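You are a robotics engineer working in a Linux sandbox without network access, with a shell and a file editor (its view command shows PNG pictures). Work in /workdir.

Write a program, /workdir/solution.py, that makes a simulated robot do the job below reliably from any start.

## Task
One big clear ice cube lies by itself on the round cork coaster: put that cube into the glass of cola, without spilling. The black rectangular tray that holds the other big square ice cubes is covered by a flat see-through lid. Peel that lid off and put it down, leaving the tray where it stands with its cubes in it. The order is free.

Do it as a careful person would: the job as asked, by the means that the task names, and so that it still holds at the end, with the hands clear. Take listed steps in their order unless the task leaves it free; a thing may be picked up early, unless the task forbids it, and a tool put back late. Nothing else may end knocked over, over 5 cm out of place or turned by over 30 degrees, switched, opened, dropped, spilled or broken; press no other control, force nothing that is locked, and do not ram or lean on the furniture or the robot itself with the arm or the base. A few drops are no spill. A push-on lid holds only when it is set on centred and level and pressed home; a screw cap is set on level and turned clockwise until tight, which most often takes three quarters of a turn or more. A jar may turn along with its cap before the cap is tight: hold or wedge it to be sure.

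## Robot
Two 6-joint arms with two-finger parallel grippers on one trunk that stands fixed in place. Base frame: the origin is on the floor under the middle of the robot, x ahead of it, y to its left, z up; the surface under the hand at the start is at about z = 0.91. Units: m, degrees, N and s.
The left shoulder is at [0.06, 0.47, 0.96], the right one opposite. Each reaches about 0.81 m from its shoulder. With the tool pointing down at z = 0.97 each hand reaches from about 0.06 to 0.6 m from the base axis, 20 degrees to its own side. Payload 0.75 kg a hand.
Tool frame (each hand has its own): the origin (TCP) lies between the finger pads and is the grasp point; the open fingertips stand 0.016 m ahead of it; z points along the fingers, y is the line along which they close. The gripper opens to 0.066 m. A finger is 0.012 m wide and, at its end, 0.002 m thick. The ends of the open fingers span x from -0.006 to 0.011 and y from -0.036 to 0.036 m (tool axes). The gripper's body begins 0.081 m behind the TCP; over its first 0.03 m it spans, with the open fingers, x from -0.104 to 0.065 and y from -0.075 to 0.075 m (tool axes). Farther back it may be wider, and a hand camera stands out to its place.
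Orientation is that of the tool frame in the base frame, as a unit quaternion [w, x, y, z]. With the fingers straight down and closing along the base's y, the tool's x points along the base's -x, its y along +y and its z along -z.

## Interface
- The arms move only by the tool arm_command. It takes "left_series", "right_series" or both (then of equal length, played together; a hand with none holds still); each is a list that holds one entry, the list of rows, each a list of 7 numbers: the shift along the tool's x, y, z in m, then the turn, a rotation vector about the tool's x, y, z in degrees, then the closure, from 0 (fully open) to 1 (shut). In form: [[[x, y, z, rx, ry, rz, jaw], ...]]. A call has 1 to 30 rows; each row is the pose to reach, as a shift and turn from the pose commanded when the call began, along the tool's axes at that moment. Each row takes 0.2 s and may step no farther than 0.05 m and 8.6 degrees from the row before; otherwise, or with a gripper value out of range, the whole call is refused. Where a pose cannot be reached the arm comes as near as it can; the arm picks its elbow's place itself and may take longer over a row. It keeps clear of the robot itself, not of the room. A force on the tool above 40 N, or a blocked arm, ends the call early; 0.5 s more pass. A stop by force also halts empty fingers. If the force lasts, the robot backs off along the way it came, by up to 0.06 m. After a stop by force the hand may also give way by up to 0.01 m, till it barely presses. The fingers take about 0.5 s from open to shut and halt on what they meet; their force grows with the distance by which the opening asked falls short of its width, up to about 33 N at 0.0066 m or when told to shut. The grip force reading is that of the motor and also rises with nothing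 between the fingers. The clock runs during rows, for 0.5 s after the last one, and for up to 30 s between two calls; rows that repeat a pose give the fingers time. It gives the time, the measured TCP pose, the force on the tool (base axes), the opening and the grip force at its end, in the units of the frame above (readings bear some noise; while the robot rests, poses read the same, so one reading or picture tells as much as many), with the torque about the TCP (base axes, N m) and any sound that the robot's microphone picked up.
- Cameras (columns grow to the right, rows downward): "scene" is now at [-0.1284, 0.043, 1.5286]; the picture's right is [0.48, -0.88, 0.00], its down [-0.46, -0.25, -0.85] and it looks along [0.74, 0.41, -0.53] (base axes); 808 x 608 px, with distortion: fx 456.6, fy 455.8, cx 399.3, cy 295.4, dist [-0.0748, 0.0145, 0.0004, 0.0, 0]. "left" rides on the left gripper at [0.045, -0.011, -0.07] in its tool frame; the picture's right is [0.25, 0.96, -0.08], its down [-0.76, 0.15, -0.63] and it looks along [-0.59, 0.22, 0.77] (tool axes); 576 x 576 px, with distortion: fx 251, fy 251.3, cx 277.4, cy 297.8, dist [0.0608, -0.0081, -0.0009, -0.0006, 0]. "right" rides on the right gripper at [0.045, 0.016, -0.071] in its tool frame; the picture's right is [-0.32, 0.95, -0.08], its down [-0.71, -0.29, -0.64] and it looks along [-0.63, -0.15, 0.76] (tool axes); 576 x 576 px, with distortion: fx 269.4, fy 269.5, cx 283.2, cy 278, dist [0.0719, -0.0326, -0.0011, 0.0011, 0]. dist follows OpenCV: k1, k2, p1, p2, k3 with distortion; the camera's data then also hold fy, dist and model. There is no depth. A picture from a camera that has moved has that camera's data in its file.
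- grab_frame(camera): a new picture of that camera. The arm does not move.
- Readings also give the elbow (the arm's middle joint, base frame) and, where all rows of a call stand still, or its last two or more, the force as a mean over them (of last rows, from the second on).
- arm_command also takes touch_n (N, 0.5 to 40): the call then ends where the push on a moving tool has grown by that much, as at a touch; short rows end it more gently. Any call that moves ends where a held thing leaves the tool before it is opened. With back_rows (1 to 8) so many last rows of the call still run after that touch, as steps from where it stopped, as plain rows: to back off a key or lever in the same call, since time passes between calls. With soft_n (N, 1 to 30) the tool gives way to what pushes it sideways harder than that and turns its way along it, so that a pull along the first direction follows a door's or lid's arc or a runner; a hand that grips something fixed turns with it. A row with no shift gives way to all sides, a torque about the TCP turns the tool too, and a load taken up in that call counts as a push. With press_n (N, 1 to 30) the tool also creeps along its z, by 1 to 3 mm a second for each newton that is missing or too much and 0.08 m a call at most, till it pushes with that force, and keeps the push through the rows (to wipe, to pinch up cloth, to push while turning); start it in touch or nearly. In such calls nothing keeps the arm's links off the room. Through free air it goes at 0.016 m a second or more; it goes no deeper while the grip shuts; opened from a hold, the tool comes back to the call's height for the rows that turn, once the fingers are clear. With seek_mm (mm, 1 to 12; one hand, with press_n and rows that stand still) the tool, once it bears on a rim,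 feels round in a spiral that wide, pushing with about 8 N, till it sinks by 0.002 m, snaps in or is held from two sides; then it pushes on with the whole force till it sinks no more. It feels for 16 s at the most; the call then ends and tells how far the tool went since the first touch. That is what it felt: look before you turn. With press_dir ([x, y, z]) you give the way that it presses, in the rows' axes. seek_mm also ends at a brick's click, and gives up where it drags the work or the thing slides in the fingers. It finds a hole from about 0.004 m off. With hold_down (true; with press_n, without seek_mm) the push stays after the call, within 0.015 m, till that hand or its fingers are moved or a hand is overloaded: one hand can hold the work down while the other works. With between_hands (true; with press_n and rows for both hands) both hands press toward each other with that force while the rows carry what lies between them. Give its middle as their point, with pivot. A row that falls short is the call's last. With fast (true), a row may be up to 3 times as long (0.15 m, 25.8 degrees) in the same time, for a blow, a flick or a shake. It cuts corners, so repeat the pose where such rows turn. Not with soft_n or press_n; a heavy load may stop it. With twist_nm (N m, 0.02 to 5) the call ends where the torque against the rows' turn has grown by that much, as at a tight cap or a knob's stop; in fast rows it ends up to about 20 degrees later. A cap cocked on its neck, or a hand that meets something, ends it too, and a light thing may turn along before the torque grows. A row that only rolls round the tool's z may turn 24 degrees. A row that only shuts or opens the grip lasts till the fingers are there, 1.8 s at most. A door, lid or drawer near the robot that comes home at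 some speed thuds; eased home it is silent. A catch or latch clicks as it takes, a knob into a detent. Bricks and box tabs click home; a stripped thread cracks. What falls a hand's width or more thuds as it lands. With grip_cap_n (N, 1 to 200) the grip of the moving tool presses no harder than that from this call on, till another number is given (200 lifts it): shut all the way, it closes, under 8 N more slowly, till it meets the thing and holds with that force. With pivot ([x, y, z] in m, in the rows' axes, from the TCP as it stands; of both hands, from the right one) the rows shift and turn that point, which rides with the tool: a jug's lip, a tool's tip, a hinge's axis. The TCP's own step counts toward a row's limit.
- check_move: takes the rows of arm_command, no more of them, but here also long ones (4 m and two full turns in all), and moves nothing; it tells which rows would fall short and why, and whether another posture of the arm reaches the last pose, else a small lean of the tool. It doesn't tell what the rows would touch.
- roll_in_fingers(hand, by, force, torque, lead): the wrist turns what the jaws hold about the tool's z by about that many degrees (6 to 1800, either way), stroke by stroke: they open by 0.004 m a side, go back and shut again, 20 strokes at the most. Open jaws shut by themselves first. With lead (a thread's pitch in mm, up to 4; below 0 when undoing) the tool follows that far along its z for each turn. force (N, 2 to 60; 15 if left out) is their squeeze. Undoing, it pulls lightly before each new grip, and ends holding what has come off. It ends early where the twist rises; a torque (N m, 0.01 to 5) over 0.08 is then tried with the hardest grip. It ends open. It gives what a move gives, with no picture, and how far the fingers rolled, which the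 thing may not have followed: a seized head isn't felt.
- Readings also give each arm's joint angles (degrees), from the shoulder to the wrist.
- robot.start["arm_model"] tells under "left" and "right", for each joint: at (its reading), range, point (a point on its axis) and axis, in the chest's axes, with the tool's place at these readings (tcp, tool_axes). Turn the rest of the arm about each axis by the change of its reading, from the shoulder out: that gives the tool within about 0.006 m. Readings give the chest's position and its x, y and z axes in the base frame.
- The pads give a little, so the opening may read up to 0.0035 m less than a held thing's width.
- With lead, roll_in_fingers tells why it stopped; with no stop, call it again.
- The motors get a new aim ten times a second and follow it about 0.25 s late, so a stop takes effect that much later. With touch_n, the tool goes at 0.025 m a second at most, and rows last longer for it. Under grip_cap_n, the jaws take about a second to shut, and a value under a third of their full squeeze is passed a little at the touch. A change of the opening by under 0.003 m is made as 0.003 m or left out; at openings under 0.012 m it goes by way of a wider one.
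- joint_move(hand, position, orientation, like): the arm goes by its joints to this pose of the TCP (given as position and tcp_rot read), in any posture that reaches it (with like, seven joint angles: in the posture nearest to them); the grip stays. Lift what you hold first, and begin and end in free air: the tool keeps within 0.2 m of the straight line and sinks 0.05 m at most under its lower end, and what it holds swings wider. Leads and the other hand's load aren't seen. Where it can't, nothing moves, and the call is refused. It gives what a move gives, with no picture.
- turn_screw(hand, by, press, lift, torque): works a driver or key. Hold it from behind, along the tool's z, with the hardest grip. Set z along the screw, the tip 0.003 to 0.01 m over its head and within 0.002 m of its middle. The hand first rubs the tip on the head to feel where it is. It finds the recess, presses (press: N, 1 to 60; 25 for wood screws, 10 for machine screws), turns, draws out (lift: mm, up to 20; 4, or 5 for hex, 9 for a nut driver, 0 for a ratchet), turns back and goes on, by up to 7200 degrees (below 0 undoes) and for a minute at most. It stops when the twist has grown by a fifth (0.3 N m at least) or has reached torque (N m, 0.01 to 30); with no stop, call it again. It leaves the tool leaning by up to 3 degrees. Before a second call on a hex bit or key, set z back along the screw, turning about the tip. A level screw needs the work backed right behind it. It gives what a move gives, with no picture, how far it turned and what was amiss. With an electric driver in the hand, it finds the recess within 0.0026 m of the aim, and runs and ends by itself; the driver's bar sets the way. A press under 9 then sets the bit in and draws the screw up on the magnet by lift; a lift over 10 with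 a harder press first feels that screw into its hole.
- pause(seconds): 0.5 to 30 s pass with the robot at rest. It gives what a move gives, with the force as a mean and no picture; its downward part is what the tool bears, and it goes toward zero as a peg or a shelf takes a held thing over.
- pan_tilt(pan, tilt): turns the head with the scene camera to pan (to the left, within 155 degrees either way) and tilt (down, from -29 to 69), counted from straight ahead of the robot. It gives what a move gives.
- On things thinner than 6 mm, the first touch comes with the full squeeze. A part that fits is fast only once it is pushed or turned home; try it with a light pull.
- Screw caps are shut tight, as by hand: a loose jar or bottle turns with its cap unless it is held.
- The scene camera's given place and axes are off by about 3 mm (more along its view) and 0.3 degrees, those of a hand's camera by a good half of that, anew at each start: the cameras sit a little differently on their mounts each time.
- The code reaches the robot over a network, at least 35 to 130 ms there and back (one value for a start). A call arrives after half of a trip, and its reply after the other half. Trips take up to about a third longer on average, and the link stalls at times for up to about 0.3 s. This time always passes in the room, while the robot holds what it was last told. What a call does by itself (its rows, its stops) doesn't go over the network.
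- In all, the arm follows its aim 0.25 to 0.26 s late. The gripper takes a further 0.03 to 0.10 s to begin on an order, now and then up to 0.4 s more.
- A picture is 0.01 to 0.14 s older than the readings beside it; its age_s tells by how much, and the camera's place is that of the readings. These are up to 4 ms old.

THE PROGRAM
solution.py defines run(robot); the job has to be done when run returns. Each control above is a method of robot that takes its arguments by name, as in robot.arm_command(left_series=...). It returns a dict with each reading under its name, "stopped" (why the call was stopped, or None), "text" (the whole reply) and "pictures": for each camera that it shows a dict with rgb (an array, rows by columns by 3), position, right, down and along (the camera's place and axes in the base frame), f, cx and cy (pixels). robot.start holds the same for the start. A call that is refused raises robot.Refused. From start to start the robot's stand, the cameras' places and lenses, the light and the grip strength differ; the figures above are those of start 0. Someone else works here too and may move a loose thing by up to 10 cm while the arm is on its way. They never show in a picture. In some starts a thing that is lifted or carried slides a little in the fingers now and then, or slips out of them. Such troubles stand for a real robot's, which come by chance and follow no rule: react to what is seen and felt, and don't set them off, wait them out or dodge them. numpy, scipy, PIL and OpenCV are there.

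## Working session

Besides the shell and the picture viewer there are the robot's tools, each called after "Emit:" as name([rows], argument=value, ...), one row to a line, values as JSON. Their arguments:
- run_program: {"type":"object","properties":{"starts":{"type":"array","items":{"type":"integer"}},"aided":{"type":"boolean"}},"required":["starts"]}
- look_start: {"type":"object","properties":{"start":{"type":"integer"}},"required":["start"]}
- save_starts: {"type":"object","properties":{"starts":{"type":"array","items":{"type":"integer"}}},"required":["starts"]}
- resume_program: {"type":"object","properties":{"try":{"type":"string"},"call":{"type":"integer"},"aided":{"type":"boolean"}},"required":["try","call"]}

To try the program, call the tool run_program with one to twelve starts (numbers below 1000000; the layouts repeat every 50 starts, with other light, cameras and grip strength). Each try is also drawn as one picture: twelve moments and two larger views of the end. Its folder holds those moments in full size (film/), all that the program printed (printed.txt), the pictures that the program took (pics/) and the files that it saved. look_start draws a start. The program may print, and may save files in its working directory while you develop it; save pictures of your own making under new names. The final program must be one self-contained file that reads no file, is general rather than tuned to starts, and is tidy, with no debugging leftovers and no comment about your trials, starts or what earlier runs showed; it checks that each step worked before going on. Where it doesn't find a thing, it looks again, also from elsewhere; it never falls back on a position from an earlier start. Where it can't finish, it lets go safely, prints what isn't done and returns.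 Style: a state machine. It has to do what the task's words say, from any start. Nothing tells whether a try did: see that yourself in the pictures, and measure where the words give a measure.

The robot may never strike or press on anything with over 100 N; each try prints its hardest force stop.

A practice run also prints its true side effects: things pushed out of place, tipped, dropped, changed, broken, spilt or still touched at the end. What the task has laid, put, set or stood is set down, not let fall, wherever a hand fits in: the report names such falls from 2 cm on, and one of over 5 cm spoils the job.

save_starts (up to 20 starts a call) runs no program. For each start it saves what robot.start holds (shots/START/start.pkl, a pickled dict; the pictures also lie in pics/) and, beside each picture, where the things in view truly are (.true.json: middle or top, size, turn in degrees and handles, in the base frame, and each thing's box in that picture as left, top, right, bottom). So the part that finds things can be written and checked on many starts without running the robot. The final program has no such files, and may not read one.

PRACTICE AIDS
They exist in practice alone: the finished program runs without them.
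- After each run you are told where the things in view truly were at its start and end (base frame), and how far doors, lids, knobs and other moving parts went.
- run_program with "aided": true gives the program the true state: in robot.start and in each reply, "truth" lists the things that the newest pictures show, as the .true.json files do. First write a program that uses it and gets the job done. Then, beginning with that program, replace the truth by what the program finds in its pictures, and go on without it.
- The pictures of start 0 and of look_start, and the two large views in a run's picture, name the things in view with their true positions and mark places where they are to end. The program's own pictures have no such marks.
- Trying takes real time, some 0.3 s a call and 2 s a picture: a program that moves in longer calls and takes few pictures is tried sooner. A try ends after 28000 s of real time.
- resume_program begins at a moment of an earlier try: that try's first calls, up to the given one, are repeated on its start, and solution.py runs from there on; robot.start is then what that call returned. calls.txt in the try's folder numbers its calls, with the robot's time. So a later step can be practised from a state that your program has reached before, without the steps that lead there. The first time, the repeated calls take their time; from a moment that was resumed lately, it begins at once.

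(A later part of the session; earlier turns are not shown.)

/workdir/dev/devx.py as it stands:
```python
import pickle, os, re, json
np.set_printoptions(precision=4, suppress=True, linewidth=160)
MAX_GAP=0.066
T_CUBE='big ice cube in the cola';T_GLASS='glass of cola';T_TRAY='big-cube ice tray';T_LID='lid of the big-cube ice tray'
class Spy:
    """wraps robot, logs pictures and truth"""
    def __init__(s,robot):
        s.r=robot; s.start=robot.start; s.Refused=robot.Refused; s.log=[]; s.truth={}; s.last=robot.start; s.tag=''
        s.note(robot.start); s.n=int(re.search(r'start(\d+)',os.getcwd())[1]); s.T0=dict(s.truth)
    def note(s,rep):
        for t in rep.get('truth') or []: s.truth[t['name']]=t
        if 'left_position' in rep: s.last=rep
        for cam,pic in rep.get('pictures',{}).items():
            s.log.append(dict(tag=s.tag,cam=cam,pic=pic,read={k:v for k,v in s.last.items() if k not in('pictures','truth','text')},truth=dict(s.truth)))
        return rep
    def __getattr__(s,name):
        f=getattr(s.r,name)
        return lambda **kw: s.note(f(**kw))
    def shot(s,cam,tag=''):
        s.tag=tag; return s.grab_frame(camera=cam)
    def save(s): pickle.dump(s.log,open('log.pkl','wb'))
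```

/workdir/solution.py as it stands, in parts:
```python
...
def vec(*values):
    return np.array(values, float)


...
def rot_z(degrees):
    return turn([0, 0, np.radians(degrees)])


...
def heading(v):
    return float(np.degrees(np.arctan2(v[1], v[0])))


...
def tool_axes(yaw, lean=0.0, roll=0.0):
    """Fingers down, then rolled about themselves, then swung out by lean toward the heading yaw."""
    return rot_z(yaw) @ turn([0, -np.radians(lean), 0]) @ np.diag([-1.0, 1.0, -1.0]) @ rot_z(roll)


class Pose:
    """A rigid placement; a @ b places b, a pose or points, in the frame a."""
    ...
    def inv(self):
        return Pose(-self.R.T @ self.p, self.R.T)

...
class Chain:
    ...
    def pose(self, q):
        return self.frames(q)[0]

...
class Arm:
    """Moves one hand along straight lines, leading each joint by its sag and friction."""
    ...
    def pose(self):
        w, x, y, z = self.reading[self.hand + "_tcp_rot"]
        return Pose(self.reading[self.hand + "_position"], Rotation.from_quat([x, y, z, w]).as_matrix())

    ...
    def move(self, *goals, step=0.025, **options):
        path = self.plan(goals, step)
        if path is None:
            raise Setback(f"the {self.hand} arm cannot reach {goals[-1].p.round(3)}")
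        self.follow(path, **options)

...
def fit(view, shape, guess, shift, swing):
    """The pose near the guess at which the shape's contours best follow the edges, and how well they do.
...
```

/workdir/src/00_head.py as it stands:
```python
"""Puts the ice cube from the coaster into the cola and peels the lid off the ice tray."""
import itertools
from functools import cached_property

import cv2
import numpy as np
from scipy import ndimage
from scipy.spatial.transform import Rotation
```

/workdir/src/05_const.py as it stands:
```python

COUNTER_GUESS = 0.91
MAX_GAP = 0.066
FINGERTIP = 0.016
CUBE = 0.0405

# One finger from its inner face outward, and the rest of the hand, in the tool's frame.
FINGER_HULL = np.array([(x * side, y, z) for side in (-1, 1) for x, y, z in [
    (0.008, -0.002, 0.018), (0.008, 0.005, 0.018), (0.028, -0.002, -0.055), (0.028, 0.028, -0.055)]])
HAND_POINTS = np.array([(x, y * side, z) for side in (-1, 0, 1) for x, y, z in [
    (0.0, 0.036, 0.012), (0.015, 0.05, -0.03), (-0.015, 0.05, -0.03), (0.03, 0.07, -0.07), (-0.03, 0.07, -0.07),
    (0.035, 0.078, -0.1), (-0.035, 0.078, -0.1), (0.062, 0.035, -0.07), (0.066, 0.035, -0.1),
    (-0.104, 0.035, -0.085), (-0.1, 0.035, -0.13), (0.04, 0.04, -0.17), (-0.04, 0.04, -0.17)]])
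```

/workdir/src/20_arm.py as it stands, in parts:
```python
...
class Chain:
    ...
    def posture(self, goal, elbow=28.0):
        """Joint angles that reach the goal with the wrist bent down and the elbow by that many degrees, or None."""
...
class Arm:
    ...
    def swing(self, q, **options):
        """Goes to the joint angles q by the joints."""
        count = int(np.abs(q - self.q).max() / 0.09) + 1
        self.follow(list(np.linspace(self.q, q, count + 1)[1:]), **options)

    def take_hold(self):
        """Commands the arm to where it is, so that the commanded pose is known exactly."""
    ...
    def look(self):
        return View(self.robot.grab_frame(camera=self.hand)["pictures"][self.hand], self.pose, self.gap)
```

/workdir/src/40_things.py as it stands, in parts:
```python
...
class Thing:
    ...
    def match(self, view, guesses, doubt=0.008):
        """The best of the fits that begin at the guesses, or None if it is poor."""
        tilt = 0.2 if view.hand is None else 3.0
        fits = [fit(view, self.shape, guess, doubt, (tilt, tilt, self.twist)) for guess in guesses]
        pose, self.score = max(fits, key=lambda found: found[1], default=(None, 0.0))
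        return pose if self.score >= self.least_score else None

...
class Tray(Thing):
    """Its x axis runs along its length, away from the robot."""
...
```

```bash
cd /workdir && cat > dev/b.sh <<'E'
cd /workdir; cat src/00_head.py dev/devx.py src/05_const.py src/[1-9]*.py dev/$1 > solution.py
E
cat > dev/e22.py <<'E'
def run(robot):
    r=Spy(robot); a=Arm(r,'left'); b=Arm(r,'right'); T=r.truth; tray=Tray()
    t=T[T_TRAY]; F=Pose(np.array(t['centre'])+[0,0,.0255],rot_z(t['yaw'])); ty=t['yaw']; P=F
    a.take_hold(); b.take_hold(); k=r.n//50
    f=lambda v:' '.join(f'{x:.0f}' for x in np.ravel(v))
    def loc(n):
        t=T[n]; return f"{f(F.inv()@t['centre']*1000)} y{t['yaw']-ty:.0f} t{t['tilt']} [{f((np.array(t['foot_top_z'])-F.p[2])*1000)}]"
    def say(t): print(f"{a.reading['time']:.0f}s tip {f(P.inv()@(a.pose@[0,-a.gap/2,.016])*1000)} g{a.gap*1000:.1f} | tray {loc(T_TRAY)} | lid {loc(T_LID)} | {t}",file=open('say.txt','a'))
    def at(x,z,L,g=0,y=0):
        R=tool_axes(0,L,90); return P@Pose(vec(x,y,z)/1000-R@[0,-g/2,.016],R)
    try:
        spot=F@vec(-.02,-.25,.10); d=spot-b.chain.shoulder; rr=np.hypot(*d[:2]); spot[:2]=b.chain.shoulder[:2]+d[:2]*min(1,.66/rr)
        b.swing(b.chain.posture(Pose(spot,tool_axes(heading(F.p-spot),50))))
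        a.swing(a.chain.posture(at(-140,130,55)))
        for x,z in((-120,45),(-112,-5)):
            a.move(at(x,z,55,.066)); r.tag='tray'; P=tray.match(a.look(),[P]); say(f'{tray.score:.2f}')
        r.tag='side'; v=b.look(); O0=tray.match(v,[F],.012); O0=O=tray.match(v,[O0],.004); say(f'obs {tray.score:.2f}')
        def lift():
            nonlocal O
            O,sc=fit(b.look(),tray.shape,O,.004,1.5); D=O0.inv()@O
            h=[(D@vec(x,0,0))[2]*1000 for x in(-.08,.08)]
            say(f"obs {sc:.2f} {f(D.p*1000)} lift {f(h)}"); return max(h)
        xw=[-78,-80,-79][k%3]
        a.move(at(-100,-15,55,.03),opening=.03,step=.008); a.move(at(xw,-15,55,.03),step=.003); say('wall')
        for z in(-3,3,9,15):
            a.move(at(xw,z,55,.03),step=.0015); say('rise')
        a.move(at(-67,10,55,.03),step=.003); say('in')
        a.move(at(-66,16,55),opening=0,rest=4); say('shut'); r.tag='peel'; a.look(); r.tag='side'
        a.move(at(-58,30,55),at(-47,38,52),at(-35,42,50),step=.003)
        path=[(-35,z,50) for z in(47,51,55,59)]+[(-18,61,50),(0,63,50)]+[(0,z,50) for z in(70,75,80,85,90)]+[(2,96,50),(5,102,52),(9,108,55),(15,114,58),(24,120,62),(34,127,66),(42,136,70),(45,148,70),(45,165,70)]
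        for p in path:
            a.move(at(*p),step=.002)
            for i in range(15):
                if lift()<7: break
                a.reading=r.pause(seconds=6)
            if p[1] in(59,90,120,165): r.tag='peel'; a.look(); r.tag='side'
        gy=(F.inv()@T[T_GLASS]['centre'])[1]*1000+160
        a.move(at(30,200,60),at(-20,200,50,y=gy),step=.015); say('over')
        P=F@Pose((-.03,gy/1000,-.051))
        for x,z,L in((10,135,50),(0,110,48),(-25,85,45),(-50,55,43),(-65,30,42),(-72,15,42)):
            a.move(at(x,z,L),step=.006); say('down')
        r.shot('scene','laid')
        a.move(at(-74,8,42,.02),opening=.02,rest=4); say('open')
        a.move(at(-95,8,42,.02),step=.004); say('back')
        a.move(at(-110,10,42,.02),step=.004); say('back')
        a.move(at(-115,90,42,.02),opening=.066); say('up'); r.tag='laid'; a.look(); r.shot('scene','laid')
    except Setback as e: say(str(e)[:70])
    finally: r.save()
E
sh dev/b.sh e22.py
```

```text
(no output)
```

Emit:
run_program(starts=[16,69,115], aided=true)

```text
start 16: the program ran to its end; ended at 160 s after 87 calls; force stops 0; side effects: cube tray lid is still touched; picture: runs/027_start16/film.png
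truly, at the start (base frame, m): big ice cube in the cola middle [0.509, 0.412, 0.943], turned -33.0 degrees; glass of cola middle [0.281, 0.795, 0.963], turned -49.0 degrees; big-cube ice tray middle [0.467, 0.649, 0.942], turned 38.0 degrees; coaster middle [0.509, 0.412, 0.919], turned -33.0 degrees
truly, at the end (base frame, m): big ice cube in the cola middle [0.509, 0.412, 0.943], turned -33.0 degrees; glass of cola middle [0.281, 0.795, 0.963], turned -49.0 degrees; big-cube ice tray middle [0.454, 0.644, 0.942], turned 40.0 degrees; lid of the big-cube ice tray middle [0.212, 0.962, 0.967], turned 40.0 degrees; left unit drawer middle [0.243, 0.882, 0.786], slid to 0.0 (shut 0.0, open 0.475); coaster middle [0.509, 0.412, 0.919], turned -33.0 degrees; big ice cube middle [0.437, 0.663, 0.942], turned 40.0 degrees; big ice cube middle [0.478, 0.697, 0.942], turned 40.0 degrees; big ice cube middle [0.431, 0.591, 0.942], turned 40.0 degrees; big ice cube middle [0.47, 0.624, 0.942], turned 40.0 degrees; big ice cube middle [0.511, 0.658, 0.942], turned 40.0 degrees
truly, parts that move: top drawer unit drawer slides from 0 (shut) to 475 (open) mm: 0 at the start, 0 to 0 on the way, 0 at the end; left unit drawer slides from 0 (shut) to 475 (open) mm: 0 at the start, 0 to 0 on the way, 0 at the end; second drawer unit drawer slides from 0 (shut) to 475 (open) mm: 0 at the start, 0 to 0 on the way, 0 at the end; floor of the far left cell of the big-cube ice tra slides from 0 (shut) to 30 (open) mm: -0 at the start, -0 to -0 on the way, -0 at the end; floor of the far middle cell of the big-cube ice t slides from 0 (shut) to 30 (open) mm: -0 at the start, -0 to -0 on the way, -0 at the end; floor of the far right cell of the big-cube ice tr slides from 0 (shut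) to 30 (open) mm: -0 at the start, -0 to -0 on the way, -0 at the end; wall cupboard light button slides from 0 (shut) to 2 (open) mm: -0 at the start, -0 to -0 on the way, -0 at the end; window handle turns from 0 (shut) to 90 (open) degrees: 0 at the start, 0 to 0 on the way, 0 at the end

start 69: the program crashed; ended at 2 s after 2 calls; force stops 0; side effects: none; picture: runs/027_start69/film.png
truly, at the start (base frame, m): big ice cube in the cola middle [0.538, -0.059, 0.938], turned -88.0 degrees; glass of cola middle [0.543, 0.367, 0.958], turned -87.0 degrees; big-cube ice tray middle [0.632, 0.146, 0.937], turned 6.0 degrees; lid of the big-cube ice tray middle [0.632, 0.146, 0.962], turned 6.0 degrees
truly, at the end (base frame, m): big ice cube in the cola middle [0.538, -0.059, 0.938], turned -88.0 degrees; glass of cola middle [0.543, 0.367, 0.958], turned -87.0 degrees; big-cube ice tray middle [0.632, 0.146, 0.937], turned 6.0 degrees; lid of the big-cube ice tray middle [0.632, 0.146, 0.962], turned 6.0 degrees
Traceback (most recent call last):
  File "solution.py", line 666, in run
    b.swing(b.chain.posture(Pose(spot,tool_axes(heading(F.p-spot),50))))
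    ~~~~~~~^^^^^^^^^^^^^^^^^^^^^^^^^^^^^^^^^^^^^^^^^^^^^^^^^^^^^^^^^^^^^
  File "solution.py", line 281, in swing
    count = int(np.abs(q - self.q).max() / 0.09) + 1
                       ~~^~~~~~~~
TypeError: unsupported operand type(s) for -: 'NoneType' and 'float'

start 115: the program ran to its end; ended at 91 s after 65 calls; force stops 0; side effects: cube tray lid is still touched; picture: runs/027_start115/film.png
truly, at the start (base frame, m): big ice cube in the cola middle [0.406, -0.165, 0.928], turned -85.0 degrees; glass of cola middle [0.51, 0.28, 0.947], turned -78.0 degrees; big-cube ice tray middle [0.543, 0.033, 0.927], turned -5.0 degrees; coaster middle [0.406, -0.165, 0.904], turned -85.0 degrees; lid of the big-cube ice tray middle [0.543, 0.033, 0.951], turned -5.0 degrees
truly, at the end (base frame, m): big ice cube in the cola middle [0.406, -0.165, 0.928], turned -85.0 degrees; glass of cola middle [0.51, 0.28, 0.947], turned -78.0 degrees; big-cube ice tray middle [0.536, 0.031, 0.927], turned -7.0 degrees; lid of the big-cube ice tray middle [0.615, 0.017, 1.062], turned -6.0 degrees; domed top of the ice ball mould middle [0.641, -0.205, 0.942], turned -68.0 degrees; big ice cube middle [0.583, -0.001, 0.927], turned -8.0 degrees; big ice cube middle [0.59, 0.05, 0.927], turned -7.0 degrees; big ice cube middle [0.532, 0.006, 0.927], turned -7.0 degrees; big ice cube middle [0.539, 0.056, 0.927], turned -8.0 degrees; coaster middle [0.406, -0.165, 0.904], turned -85.0 degrees; ice ball mould middle [0.641, -0.205, 0.914], turned -68.0 degrees; big ice cube middle [0.482, 0.012, 0.927], turned -8.0 degrees; sliver of ice middle [0.689, -0.191, 0.939], turned -72.0 degrees; top drawer unit drawer middle [0.49, -0.173, 0.771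], slid to 0.0 (shut 0.0, open 0.475); lid of the spare ice tray middle [0.583, -0.493, 0.952], turned -91.0 degrees; spare ice tray middle [0.583, -0.493, 0.927], turned -91.0 degrees
truly, parts that move: top drawer unit drawer slides from 0 (shut) to 475 (open) mm: 0 at the start, 0 to 0 on the way, 0 at the end; second drawer unit drawer slides from 0 (shut) to 475 (open) mm: 0 at the start, 0 to 0 on the way, 0 at the end; left unit drawer slides from 0 (shut) to 475 (open) mm: 0 at the start, 0 to 0 on the way, 0 at the end; floor of the far left cell of the big-cube ice tra slides from 0 (shut) to 30 (open) mm: -0 at the start, -0 to -0 on the way, -0 at the end
```

```bash
cd /workdir && ls && ls src dev runs | head -150 && cat dev/b.sh && wc -l src/*
```

```text
dev
pics
runs
shots
solution.py
src
start0
summ.py
dev:
arm1.py
b.sh
base.py
cam0.py
crop.py
cube0.py
devx.py
e1.py
e10.py
e11.py
e12.py
e13.py
e14.py
e15.py
e16.py
e17.py
e18.py
e19.py
e2.py
e20.py
e21.py
e22.py
e3.py
e4.py
e5.py
e6.py
e7.py
e8.py
e9.py
glass0.py
kin0.py
lib0.py
lidx.py
mont.py
side.py
t1.py
t10.py
t11.py
t12.py
t13.out
t13.py
t14.py
t15.py
t16.py
t17.py
t18.py
t19.py
t2.py
t20.py
t21.py
t22.py
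t23.py
t3.py
t4.py
t5.py
t6.py
t7.py
t8.py
t9.py
tray0.py

runs:
003_start0
004_start0
004_start5
005_start0
005_start5
006_start0
007_start0
008_start5
009_start5
010_start5
011_start5
012_start1
012_start2
012_start3
013_start5
014_start0
014_start19
014_start2
014_start4
015_start1
015_start12
015_start2
015_start25
015_start4
015_start9
016_start1
016_start25
016_start9
017_start1
017_start25
017_start5
018_start1
018_start25
018_start5
019_start5
020_start5
021_start5
022_start101
022_start104
022_start151
022_start154
022_start201
022_start204
022_start51
022_start54
023_start0
023_start2
023_start5
023_start6
024_start0
024_start2
024_start4
025_start53
025_start56
025_start58
025_start61
025_start63
025_start65
025_start66
025_start69
025_start72
025_start75
025_start77
025_start84
026_start116
026_start16
026_start166
026_start216
026_start66
027_start115
027_start16
027_start69

src:
00_head.py
05_const.py
10_geom.py
20_arm.py
30_view.py
40_things.py
cd /workdir; cat src/00_head.py dev/devx.py src/05_const.py src/[1-9]*.py dev/$1 > solution.py
    9 src/00_head.py
   13 src/05_const.py
   77 src/10_geom.py
  179 src/20_arm.py
  158 src/30_view.py
  196 src/40_things.py
  632 total
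```

```bash
cd /workdir && cat src/00_head.py src/05_const.py src/10_geom.py src/20_arm.py
```

```text
"""Puts the ice cube from the coaster into the cola and peels the lid off the ice tray."""
import itertools
from functools import cached_property

import cv2
import numpy as np
from scipy import ndimage
from scipy.spatial.transform import Rotation


COUNTER_GUESS = 0.91
MAX_GAP = 0.066
FINGERTIP = 0.016
CUBE = 0.0405

# One finger from its inner face outward, and the rest of the hand, in the tool's frame.
FINGER_HULL = np.array([(x * side, y, z) for side in (-1, 1) for x, y, z in [
    (0.008, -0.002, 0.018), (0.008, 0.005, 0.018), (0.028, -0.002, -0.055), (0.028, 0.028, -0.055)]])
HAND_POINTS = np.array([(x, y * side, z) for side in (-1, 0, 1) for x, y, z in [
    (0.0, 0.036, 0.012), (0.015, 0.05, -0.03), (-0.015, 0.05, -0.03), (0.03, 0.07, -0.07), (-0.03, 0.07, -0.07),
    (0.035, 0.078, -0.1), (-0.035, 0.078, -0.1), (0.062, 0.035, -0.07), (0.066, 0.035, -0.1),
    (-0.104, 0.035, -0.085), (-0.1, 0.035, -0.13), (0.04, 0.04, -0.17), (-0.04, 0.04, -0.17)]])

# ---------------------------------------------------------------- geometry

UP = np.array([0.0, 0.0, 1.0])


def vec(*values):
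    return np.array(values, float)


def unit(v):
    return v / (np.linalg.norm(v, axis=-1, keepdims=True) + 1e-12)


def turn(rotvec):
    """Rotation matrix of a rotation vector in radians."""
    return cv2.Rodrigues(np.array(rotvec, float).reshape(3, 1))[0]


def rotvec_of(matrix):
    return Rotation.from_matrix(matrix).as_rotvec()


def rot_z(degrees):
    return turn([0, 0, np.radians(degrees)])


def orthonormal(matrix):
    u, _, vt = np.linalg.svd(np.array(matrix, float))
    return u @ vt


def heading(v):
    return float(np.degrees(np.arctan2(v[1], v[0])))


def wrap(angle, period):
    return (angle + period / 2) % period - period / 2


def ramp(values, low, high):
    return np.clip((values - low) / (high - low), 0, 1)


def tool_axes(yaw, lean=0.0, roll=0.0):
    """Fingers down, then rolled about themselves, then swung out by lean toward the heading yaw."""
    return rot_z(yaw) @ turn([0, -np.radians(lean), 0]) @ np.diag([-1.0, 1.0, -1.0]) @ rot_z(roll)


class Pose:
    """A rigid placement; a @ b places b, a pose or points, in the frame a."""

    def __init__(self, p=(0, 0, 0), R=None):
        self.p = np.array(p, float)
        self.R = np.eye(3) if R is None else R

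    def __matmul__(self, other):
        if isinstance(other, Pose):
            return Pose(self.p + self.R @ other.p, self.R @ other.R)
        return np.asarray(other, float) @ self.R.T + self.p

    def inv(self):
        return Pose(-self.R.T @ self.p, self.R.T)

    def shifted(self, by):
        return Pose(self.p + by, self.R)

    def levelled(self, z):
        return Pose([*self.p[:2], z], rot_z(heading(self.R[:, 0])))

    def toward(self, other, share):
        return Pose(self.p + share * (other.p - self.p), turn(share * rotvec_of(other.R @ self.R.T)) @ self.R)

    def distance(self, other):
        """Metres and degrees between two poses."""
        return np.linalg.norm(other.p - self.p), np.degrees(np.linalg.norm(rotvec_of(other.R @ self.R.T)))


# ---------------------------------------------------------------- the arm

class Setback(Exception):
    """A step did not work."""


class Chain:
    """Kinematics of one arm, from the robot's own model."""

    def __init__(self, start, hand):
        model = start["arm_model"][hand]
        chest = Pose(start["chest position"], np.array(start["chest axes"], float).T)
        self.joints = [i for i, (low, high) in enumerate(model["range"]) if high > low]
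        self.rest = np.radians(model["at"])[self.joints]
        self.limits = np.radians(model["range"])[self.joints]
        self.points = chest @ np.array(model["point"])[self.joints]
        self.axes = unit(np.array(model["axis"])[self.joints] @ chest.R.T)
        self.tool = chest @ Pose(model["tcp"], orthonormal(np.array(model["tool_axes"]).T))
        self.shoulder = self.points[1]

    def frames(self, q):
        """The tool's pose and each joint's point and axis."""
        link, points, axes = Pose(), [], []
        for axis, point, angle in zip(self.axes, self.points, q - self.rest):
            points.append(link @ point)
            axes.append(link.R @ axis)
            R = turn(axis * angle)
            link = link @ Pose(point - R @ point, R)
        return link @ self.tool, np.array(points), np.array(axes)

    def pose(self, q):
        return self.frames(q)[0]

    def solve(self, goal, q, margin=4.0):
        """Joint angles near q that reach the goal with some degrees to spare, or None."""
        q = np.array(q, float)
        for _ in range(40):
            tool, points, axes = self.frames(q)
            miss = np.r_[goal.p - tool.p, rotvec_of(goal.R @ tool.R.T)]
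            if np.abs(miss).max() < 2e-5:
                room = np.minimum(q - self.limits[:, 0], self.limits[:, 1] - q)
                return q if np.degrees(room.min()) >= margin else None
            J = np.r_[np.cross(axes, tool.p - points).T, axes.T]
            step = np.linalg.solve(J.T @ J + 1e-6 * np.eye(6), J.T @ miss)
            q += step * min(1.0, 0.4 / np.abs(step).max())
        return None

    def posture(self, goal, elbow=28.0):
        """Joint angles that reach the goal with the wrist bent down and the elbow by that many degrees, or None."""
        wrist = goal @ (self.tool.inv() @ self.points[4])
        q = np.radians([heading(wrist - self.shoulder) * self.axes[0, 2], 30, 70, 0, 50, 0])
        twist = self.pose(q).R.T @ goal.R
        q[5] = np.arctan2(twist[1, 0] - twist[0, 1], twist[0, 0] + twist[1, 1]) * (self.axes[5] @ self.tool.R[:, 2])
        q = self.solve(goal, q)
        fits = q is not None and np.degrees(q[2]) >= elbow and np.degrees(q[4]) >= 6 and abs(q[3]) < 2.2
        return q if fits else None


class Arm:
    """Moves one hand along straight lines, leading each joint by its sag and friction."""

    def __init__(self, robot, hand):
        self.robot, self.hand = robot, hand
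        self.chain = Chain(robot.start, hand)
        self.reading = robot.start
        self.opening = min(self.gap, MAX_GAP)
        self.forget_commands()

    @property
    def pose(self):
        w, x, y, z = self.reading[self.hand + "_tcp_rot"]
        return Pose(self.reading[self.hand + "_position"], Rotation.from_quat([x, y, z, w]).as_matrix())

    @property
    def gap(self):
        return self.reading[self.hand + "_finger_gap"]

    @property
    def angles(self):
        coarse = np.radians(self.reading[self.hand + "_joint angles"])[self.chain.joints]
        fine = self.chain.solve(self.pose, coarse, margin=-5)
        return fine if fine is not None and np.abs(fine - coarse).max() < 0.02 else coarse

    @property
    def aim(self):
        return self.chain.pose(self.q)

    def forget_commands(self):
        self.q = self.angles
        self.commanded = self.pose
        self.slack = np.zeros(6)

    def lead(self, q, slack):
        """How far the command has to be ahead of the joints; slack is -1..1 within their friction."""
        points = self.chain.frames(q)[1]
        load = (points[2] - points[1]) @ unit((points[4] - points[1]) * [1, 1, 0])
        sag = vec(0, -0.82 - 3.3 * load, -0.45, 0, 0, 0)
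        friction = vec(0.15, 0.8 + 2.2 * load, 0.42, 0.13, 0.22, 0.15)
        return np.radians(sag + friction * slack)

    def plan(self, goals, step=0.025, q=None):
        """Joint angles row by row through the goals, or None where the arm cannot follow."""
        q = self.q if q is None else q
        here, path = self.chain.pose(q), []
        for goal in goals:
            metres, degrees = here.distance(goal)
            count = int(max(1, np.ceil(metres / step), np.ceil(degrees / 5)))
            for i in range(1, count + 1):
                nxt = self.chain.solve(here.toward(goal, i / count), q)
                if nxt is None or np.abs(nxt - q).max() > 1.0:
                    return None
                parts = int(max(1, np.ceil(np.abs(nxt - q).max() / 0.14)))
                path += [q + (nxt - q) * k / parts for k in range(1, parts + 1)]
                q = nxt
            here = goal
        return path

    def follow(self, path, opening=None, rest=2, **options):
        """Runs a path of joint angles; opening is one gap or one for each row."""
        gaps = np.broadcast_to(self.opening if opening is None else opening, len(path))
        path, gaps = list(path) + [path[-1]] * rest, list(gaps) + [gaps[-1]] * rest
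        rows, last = [], self.commanded
        for i, q in enumerate(path):
            ahead = path[min(i + 1, len(path) - 1)] - self.q
            self.slack = np.clip(self.slack + np.degrees(ahead) / 0.2, -1, 1)
            self.q = q
            pose = self.chain.pose(q + self.lead(q, self.slack))
            metres, degrees = last.distance(pose)
            parts = int(max(1, np.ceil(metres / 0.048), np.ceil(degrees / 7.5)))
            rows += [(last.toward(pose, k / parts), gaps[i]) for k in range(1, parts + 1)]
            last = pose
        while rows:
            count = min(30, len(rows))
            while count > 1 and max(self.commanded.distance(pose)[1] for pose, _ in rows[:count]) > 80:
                count -= 1
            self.send(rows[:count], **options)
            rows = rows[count:]

    def send(self, rows, **options):
        origin, series = self.commanded.inv(), []
        for pose, gap in rows:
            step = origin @ pose
            closure = np.clip(1 - gap / MAX_GAP, 0, 1)
            series.append([float(v) for v in (*step.p, *np.degrees(rotvec_of(step.R)), closure)])
        self.reading = self.robot.arm_command(**{self.hand + "_series": [series]}, **options)
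        self.commanded, self.opening = rows[-1]
        metres, degrees = self.pose.distance(self.commanded)
        if self.reading["stopped"] or metres > 0.07 or degrees > 12:
            self.forget_commands()
            raise Setback(f"the {self.hand} arm was stopped: {self.reading['stopped'] or 'it fell short'}")

    def move(self, *goals, step=0.025, **options):
        path = self.plan(goals, step)
        if path is None:
            raise Setback(f"the {self.hand} arm cannot reach {goals[-1].p.round(3)}")
        self.follow(path, **options)

    def swing(self, q, **options):
        """Goes to the joint angles q by the joints."""
        count = int(np.abs(q - self.q).max() / 0.09) + 1
        self.follow(list(np.linspace(self.q, q, count + 1)[1:]), **options)

    def take_hold(self):
        """Commands the arm to where it is, so that the commanded pose is known exactly."""
        commanded = self.chain.pose(self.q + self.lead(self.q, 0))
        x, y, z, w = (float(v) for v in Rotation.from_matrix(commanded.R).as_quat())
        self.reading = self.robot.joint_move(hand=self.hand, position=commanded.p.tolist(), orientation=[w, x, y, z],
                                             like=[float(v) for v in self.reading[self.hand + "_joint angles"]])
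        self.forget_commands()
        if not self.reading["stopped"]:
            self.commanded = commanded

    def grip(self, opening, rows=4, **options):
        self.send([(self.commanded, opening)] * rows, **options)


    def look(self):
        return View(self.robot.grab_frame(camera=self.hand)["pictures"][self.hand], self.pose, self.gap)
```

```bash
cd /workdir && cat src/30_view.py src/40_things.py
```

```text
# ---------------------------------------------------------------- pictures

def blur(image, sigma):
    return cv2.GaussianBlur(image, (0, 0), sigma)


def gradient(image, sigma):
    """The gradient as complex numbers, x + iy."""
    smooth = blur(image, sigma)
    return (cv2.Scharr(smooth, cv2.CV_32F, 1, 0) + 1j * cv2.Scharr(smooth, cv2.CV_32F, 0, 1)) / 32


def rising_edges(image, noise):
    """Gradients measured against their surroundings."""
    g = gradient(image, 0.8)
    return g / np.sqrt(4 * blur(np.abs(g) ** 2, 5) + noise ** 2)


class View:
    """One picture with its camera; pixels are complex numbers, column + i * row."""

    def __init__(self, picture, hand=None, gap=0.0):
        self.rgb = np.asarray(picture["rgb"], np.float32)
        axes = np.array([picture[name] for name in ("right", "down", "along")]).T
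        self.pose = Pose(picture["position"], orthonormal(axes))
        self.focal = picture["f"], picture.get("fy", picture["f"])
        self.centre = picture["cx"] + 1j * picture["cy"]
        self.dist = picture.get("dist", np.zeros(5))
        self.hand = hand
        self.free = np.ones(self.rgb.shape[:2], np.float32)
        if hand is not None:
            for side in (-1, 1):
                corners = hand @ ((FINGER_HULL + [0, gap / 2, 0]) * [1, side, 1])
                pixels = self.project(corners, distort=False)
                cv2.fillConvexPoly(self.free, cv2.convexHull(np.int32(np.c_[pixels.real, pixels.imag])), 0)

    def project(self, points, distort=True):
        local = (np.asarray(points) - self.pose.p) @ self.pose.R
        depth = np.maximum(local[..., 2], 2e-3)
        x, y = local[..., 0] / depth, local[..., 1] / depth
        if distort:
            k1, k2, p1, p2, k3 = self.dist
            x, y = np.clip(x, -3, 3), np.clip(y, -3, 3)
            r2 = np.minimum(x * x + y * y, 2.5)
            radial = 1 + r2 * (k1 + r2 * (k2 + r2 * k3))
            x, y = (x * radial + 2 * p1 * x * y + p2 * (r2 + 2 * x * x),
                    y * radial + 2 * p2 * x * y + p1 * (r2 + 2 * y * y))
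        return self.centre + x * self.focal[0] + 1j * y * self.focal[1]

    def sample(self, image, pixels):
        """The image at a table of pixels; zero outside the picture."""
        if np.iscomplexobj(image):
            return self.sample(image.real, pixels) + 1j * self.sample(image.imag, pixels)
        return cv2.remap(np.float32(image), np.float32(pixels.real), np.float32(pixels.imag), cv2.INTER_LINEAR)

    @cached_property
    def balanced(self):
        """Logarithms of the colours, without the cast and the exposure of the mostly grey room."""
        logs = np.log(self.rgb + 12)
        light = logs.mean(axis=2)
        middling = (self.free > 0) & (light > np.log(55)) & (light < np.log(200))
        if middling.sum() < 1000:
            middling = self.free > 0
        return logs - np.median((logs - light[..., None])[middling], axis=0) - np.median(light[middling])

    @cached_property
    def light(self):
        return self.balanced.mean(axis=2)

    @cached_property
    def warmth(self):
        return self.balanced[..., 0] - self.balanced[..., 2]

    @cached_property
    def light_edges(self):
        return rising_edges(self.light, 0.03)

    @cached_property
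    def cork_edges(self):
        return rising_edges(self.light + np.minimum(self.warmth, 0.3), 0.08)

    @cached_property
    def cola_edges(self):
        return rising_edges(np.minimum(self.warmth, 0.4) - self.light, 0.06)

    @cached_property
    def faint_edges(self):
        """Squared gradients, alike for steps and thin lines of either sign; bold edges are played down."""
        slope = gradient(self.light, 0.4)
        lines = sum(gradient(np.float32(part), 0.1) ** 2 for part in (slope.real, slope.imag))
        squared = slope ** 2 + 0.7 * lines + 3 * gradient(self.warmth, 0.7) ** 2
        bold = blur(np.abs(gradient(self.light, 1.5)) ** 2, 1.5) / 0.1 ** 2
        return squared / (0.6 * np.abs(squared) + 0.6 * blur(np.abs(squared), 3) + 0.004 ** 2) / (1 + bold ** 2)


class Contour:
    """Points along an outline, each with a step along it and one to the side on which the edge rises."""

    def __init__(self, edges, points, along, rising, weight=1.0):
        self.edges, self.weight = edges, weight
        self.points, self.along, self.rising = np.broadcast_arrays(points, along, rising)

    def trace(self, view, pose, offsets):
        """Points, their normals in the picture, edge strength and visibility at offsets along these, weights."""
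        points = pose @ self.points
        pixels = view.project(points)
        normals = 1j * (view.project(pose @ (self.points + 1e-4 * self.along)) - pixels)
        rising = view.project(pose @ (self.points + 1e-4 * self.rising)) - pixels
        normals *= np.where((rising * normals.conj()).real < 0, -1, 1) / (np.abs(normals) + 1e-12)
        table = pixels[:, None] + normals[:, None] * offsets
        order = 2 if self.edges == "faint_edges" else 1
        strength = (view.sample(getattr(view, self.edges), table) * normals.conj()[:, None] ** order).real
        return points, normals, strength, view.sample(view.free, table), np.full(len(points), self.weight)


def fit(view, shape, guess, shift, swing):
    """The pose near the guess at which the shape's contours best follow the edges, and how well they do.

    shift (m) and swing (degrees) are the doubts about the guess along and about the base's axes.
    """
    random = np.random.default_rng(0)
    pivot = guess.p if view.hand is None else view.hand.p
    doubt = np.r_[np.broadcast_to(shift, 3), np.radians(np.broadcast_to(swing, 3))]

    def moved(change):
        R = turn(change[3:] * doubt[3:])
        return Pose(pivot - R @ pivot + change[:3] * doubt[:3], R) @ guess

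    def traced(pose, offsets):
        parts = [contour.trace(view, pose, offsets) for contour in shape(pose.inv() @ view.pose.p)]
        return [np.concatenate(column) for column in zip(*parts)]

    change = np.zeros(6)
    for reach in (60, 14, 5):
        offsets = np.linspace(-reach, reach, 121)
        points, normals, strength, seen, weights = traced(moved(change), offsets)
        motions = [np.eye(3)[k] + 0 * points for k in range(3)] + [np.cross(a, points - pivot) for a in np.eye(3)]
        slopes = np.array([((view.project(points + 1e-4 * m) - view.project(points)) * normals.conj()).real
                           for m in motions]) * doubt[:, None] / 1e-4
        used = seen[:, 60] > 0
        if used.sum() < 20:
            return guess, 0.0
        slopes, gains = slopes[:, used], (strength * seen * weights[:, None])[used] / weights[used].sum()
        metric = slopes @ slopes.T / used.sum()
        mean, spread = change, np.linalg.inv(np.eye(6) + metric / (reach / 3) ** 2)
        for _ in range(12):
            width = 0.22 * np.sqrt(np.trace(metric @ spread)) * 60 / reach
            table = ndimage.gaussian_filter1d(ndimage.maximum_filter1d(gains, 1 + 2 * int(width)), width + 0.3)
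            trials = random.multivariate_normal(mean, spread, 1500)
            columns = np.clip(np.rint((trials - change) @ slopes * 60 / reach + 60).astype(int), 0, 120)
            scores = table[np.arange(len(table)), columns].sum(axis=1) - 0.003 * (trials ** 2).sum(axis=1)
            best = trials[np.argsort(scores)[-100:]]
            mean, spread = best.mean(axis=0), 0.8 * np.cov(best.T) + 0.2 * spread
        change = mean
    _, _, strength, seen, weights = traced(moved(change), np.zeros(1))
    return moved(change), float(weights @ (strength * seen)[:, 0] / max(weights @ seen[:, 0], 0.7 * weights.sum()))


class Plan:
    """A patch of a level plane, seen through a view as if from above."""

    def __init__(self, view, middle, reach, step=0.003):
        self.view, self.step = view, step
        ticks = np.arange(-reach, reach + 1e-6, step)
        grid = np.stack(np.meshgrid(ticks, ticks, [0.0], indexing="ij"), axis=-1)[:, :, 0]
        self.points = middle @ grid
        self.inside = np.linalg.norm(grid, axis=-1) <= reach
        self.pixels = view.project(self.points)
        self.seen = view.sample(view.free, self.pixels)

    def of(self, image):
        return self.view.sample(image, self.pixels) * self.seen

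    def ring_mean(self, values, inner, outer):
        ticks = np.arange(-int(outer / self.step), int(outer / self.step) + 1) * self.step
        radii = np.hypot(*np.meshgrid(ticks, ticks))
        kernel = np.float32((radii >= inner) & (radii <= outer))
        kernel /= kernel.sum()
        return cv2.filter2D(values, -1, kernel) / np.maximum(cv2.filter2D(self.seen, -1, kernel), 0.7)

    def peaks(self, values, least, count):
        """The highest separate peaks, as (height, place)."""
        tops = (values == ndimage.maximum_filter(values, int(0.05 / self.step))) & (values > least) & self.inside
        return sorted(zip(values[tops], self.points[tops]), key=lambda peak: -peak[0])[:count]

    def spots(self, evidence, radius):
        """Places where a disc stands out from its surroundings."""
        values = self.of(blur(evidence, 1))
        contrast = self.ring_mean(values, 0, radius) - self.ring_mean(values, 1.2 * radius, 1.7 * radius)
        return [place for _, place in self.peaks(contrast, 0.12, 3)]


# ---------------------------------------------------------------- the things

def segment(edges, start, end, rising, weight):
    count = int(np.linalg.norm(end - start) / 0.004) + 2
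    return Contour(edges, np.linspace(start, end, count), unit(end - start), rising, weight)


def circle(edges, radius, z=0.0, weight=1.0, angles=np.arange(0, 360, 3)):
    out = np.c_[np.cos(np.radians(angles)), np.sin(np.radians(angles)), 0 * angles]
    return Contour(edges, radius * out + z * UP, np.cross(UP, out), -out, weight)


class Thing:
    """Something that stands on the counter. Its frame lies in the middle of its top; pose is None while unknown."""
    name, height, radius, least_score, twist, pose = "", 0.0, 0.0, 0.5, 0.01, None

    def match(self, view, guesses, doubt=0.008):
        """The best of the fits that begin at the guesses, or None if it is poor."""
        tilt = 0.2 if view.hand is None else 3.0
        fits = [fit(view, self.shape, guess, doubt, (tilt, tilt, self.twist)) for guess in guesses]
        pose, self.score = max(fits, key=lambda found: found[1], default=(None, 0.0))
        return pose if self.score >= self.least_score else None

    def outside(self, local):
        return np.hypot(local[..., 0], local[..., 1]) - self.radius

    def clearance(self, points):
        if self.pose is None:
            return np.inf
        local = self.pose.inv() @ points
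        return np.maximum(self.outside(local), local[..., 2]).min()


class Coaster(Thing):
    name, height, radius, least_score = "coaster", 0.006, 0.048, 0.65

    def shape(self, eye):
        return [circle("cork_edges", self.radius)]

    def guesses(self, view, near, reach):
        cork = ramp(blur(view.warmth, 1.5), 0.1, 0.3) * ramp(blur(view.light, 1.5), -0.3, 0.1)
        return [Pose(place) for place in Plan(view, Pose(near + self.height * UP), reach).spots(cork, self.radius)]


class Glass(Thing):
    name, height, radius, least_score = "glass of cola", 0.092, 0.0435, 0.45
    level = -0.040

    def shape(self, eye):
        half = np.arange(-90, 90, 3) + heading(eye)
        cola = circle("cola_edges", 0.036, self.level, 1.5, half + 180)
        if np.linalg.norm(eye) > 0.25:
            return [cola, circle("cola_edges", 0.033, -0.073, 1.5, half), circle("faint_edges", self.radius - 0.002)]
        return [cola, circle("faint_edges", self.radius), circle("faint_edges", self.radius - 0.004, weight=0.5)]

    def guesses(self, view, near, reach):
        cola = ramp(blur(view.warmth, 1.5), 0.03, 0.25) * ramp(-view.light, 0.1, 0.6)
        plan = Plan(view, Pose(near + self.height / 2 * UP), reach)
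        return [Pose(place + self.height / 2 * UP) for place in plan.spots(cola, 0.036)]


class Tray(Thing):
    """Its x axis runs along its length, away from the robot."""
    name, height, least_score, twist = "ice tray", 0.051, 0.4, 3.0
    half = vec(0.0845, 0.058, 0)
    cells = [vec(0.052 * i, 0.051 * j, 0) for i in (-1, 0, 1) for j in (-0.5, 0.5)]

    def outside(self, local):
        return (np.abs(local) - self.half)[..., :2].max(axis=-1)

    def shape(self, eye):
        contours, foot = [], self.half - vec(0.0066, 0.0064, 0)

        def side(edges, normal, half, z, rising, weight, centre=0.0):
            along = np.cross(UP, normal)
            middle, length = centre + normal * half + z * UP, np.abs(along * half).max() - 0.006
            contours.append(segment(edges, middle - length * along, middle + length * along, rising, weight))

        for normal in (vec(1, 0, 0), vec(0, 1, 0), vec(-1, 0, 0), vec(0, -1, 0)):
            if eye @ normal > abs(normal @ self.half) + 0.2 * eye[2]:
                side("light_edges", normal, foot, -self.height, normal, 2)
                side("light_edges", normal, self.half, -0.0045, UP, 2)
            else:
                side("faint_edges", normal, self.half, 0.0005, normal, 0.7)
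            for cell in self.cells:
                half, z = (0.0259, 0.0) if (eye - cell) @ normal > 0.0259 else (0.0228, -0.0046)
                side("light_edges", normal, half, z, -normal, 0.1 + ramp(unit(eye - cell)[2], 0.2, 0.6), cell)
        for signs in (vec(1, 1, 0), vec(1, -1, 0), vec(-1, 1, 0), vec(-1, -1, 0)):
            if np.count_nonzero(signs * eye > foot) == 1:
                corner = signs * (foot - 0.004)
                out = unit(np.cross(UP, eye - corner))
                out *= np.sign(out @ signs)
                low, high = corner + 0.004 * out - 0.049 * UP, corner + 0.0046 * out - 0.016 * UP
                contours.append(segment("light_edges", low, high, out, 3))
        return contours

    def guesses(self, view, near, reach):
        """Looks for a grid of light cells between dark walls; one cell may be empty."""
        peaks, light = [], blur(view.light, 0.6)

        def at(values, x, y, _=0):
            return np.roll(values, (-round(x / plan.step), -round(y / plan.step)), axis=(0, 1))

        for yaw in range(-90, 90, 6):
            plan = Plan(view, Pose(near + (self.height - 0.003) * UP, rot_z(yaw)), reach + 0.09)
            top = plan.of(light)
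            across = cv2.erode(cv2.blur(top, (11, 1)), np.ones((3, 1)))
            along = cv2.erode(cv2.blur(top, (1, 11)), np.ones((1, 3)))
            walls = np.max([[at(across, d, 0), at(along, 0, d)] for d in (-0.026, 0.026)], axis=(0, 1))
            cell = np.tanh(3 * (cv2.blur(top, (9, 9)) - walls)) * (cv2.blur(plan.seen, (19, 19)) > 0.99)
            cells = np.array([at(cell, *offset) for offset in self.cells])
            grid = (cells.sum(axis=0) - cells.min(axis=0)) / (len(cells) - 1)
            peaks += [(height, Pose(place + 0.003 * UP, rot_z(yaw))) for height, place in plan.peaks(grid, 0.25, 2)]
        return [pose for _, pose in sorted(peaks, key=lambda peak: -peak[0])[:3]]


def cube_shape(eye, rounding=0.006):
    """The outline of the clear cube about its middle."""
    core, contours = CUBE / 2 - rounding - 0.0003, []
    for k, first, second in itertools.product(range(3), (-1, 1), (-1, 1)):
        along, a, b = np.eye(3)[k], first * np.eye(3)[k - 1], second * np.eye(3)[k - 2]
        if (eye @ a > CUBE / 2) != (eye @ b > CUBE / 2):
            out = unit(np.cross(along, eye - core * (a + b)))
            middle = core * (a + b) + rounding * out * np.sign(out @ (a + b))
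            contours.append(Contour("faint_edges", middle + np.linspace(-core, core, 24)[:, None] * along, along, out))
    return contours


class CubeVotes:
    """Adds up, over several pictures, how well the cube's outline shows at each place and turn on a surface."""
    yaws = np.arange(0, 90, 5)

    def __init__(self, reach, step=0.0015):
        ticks = np.arange(-reach, reach + 1e-6, step)
        places = np.stack(np.meshgrid(ticks, ticks, [CUBE / 2]), axis=-1).reshape(-1, 3)
        self.places, self.step = places[np.hypot(places[:, 0], places[:, 1]) <= reach], step
        self.total, self.count = np.zeros((len(self.yaws), len(self.places))), 0

    def add(self, view, surface):
        pixels = 0.25 * self.step * view.focal[0] / np.linalg.norm(surface.p - view.pose.p)
        edges = view.faint_edges * view.free
        edges = blur(edges.real, pixels) + 1j * blur(edges.imag, pixels)
        eye = surface.inv() @ view.pose.p - CUBE / 2 * UP
        for row, R in zip(self.total, map(rot_z, self.yaws)):
            doubts, weights = [], []
            for contour in cube_shape(eye @ R):
                start, end = (view.project(surface @ (self.places + R @ contour.points[i])) for i in (0, -1))
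                line = view.sample(edges, np.linspace(start, end, 20, axis=1)).mean(axis=1)
                doubts.append(np.exp(4 * (line * np.exp(-2j * np.angle(end - start))).real))
                weights.append(np.sqrt(np.abs(end - start)) + 1e-6)
            row -= np.log(np.average(doubts, axis=0, weights=weights)) / 4
        self.count += 1

    def best(self):
        """The cube's likeliest pose on the surface, its score, and its lead over any other pose."""
        scores = self.total / self.count
        k, i = np.unravel_index(scores.argmax(), scores.shape)
        others = ((np.linalg.norm(self.places - self.places[i], axis=1) > 0.008)
                  | (np.abs(wrap(self.yaws - self.yaws[k], 90)) > 12)[:, None])
        return Pose(self.places[i], rot_z(self.yaws[k])), scores[k, i], scores[k, i] - scores[others].max()
```

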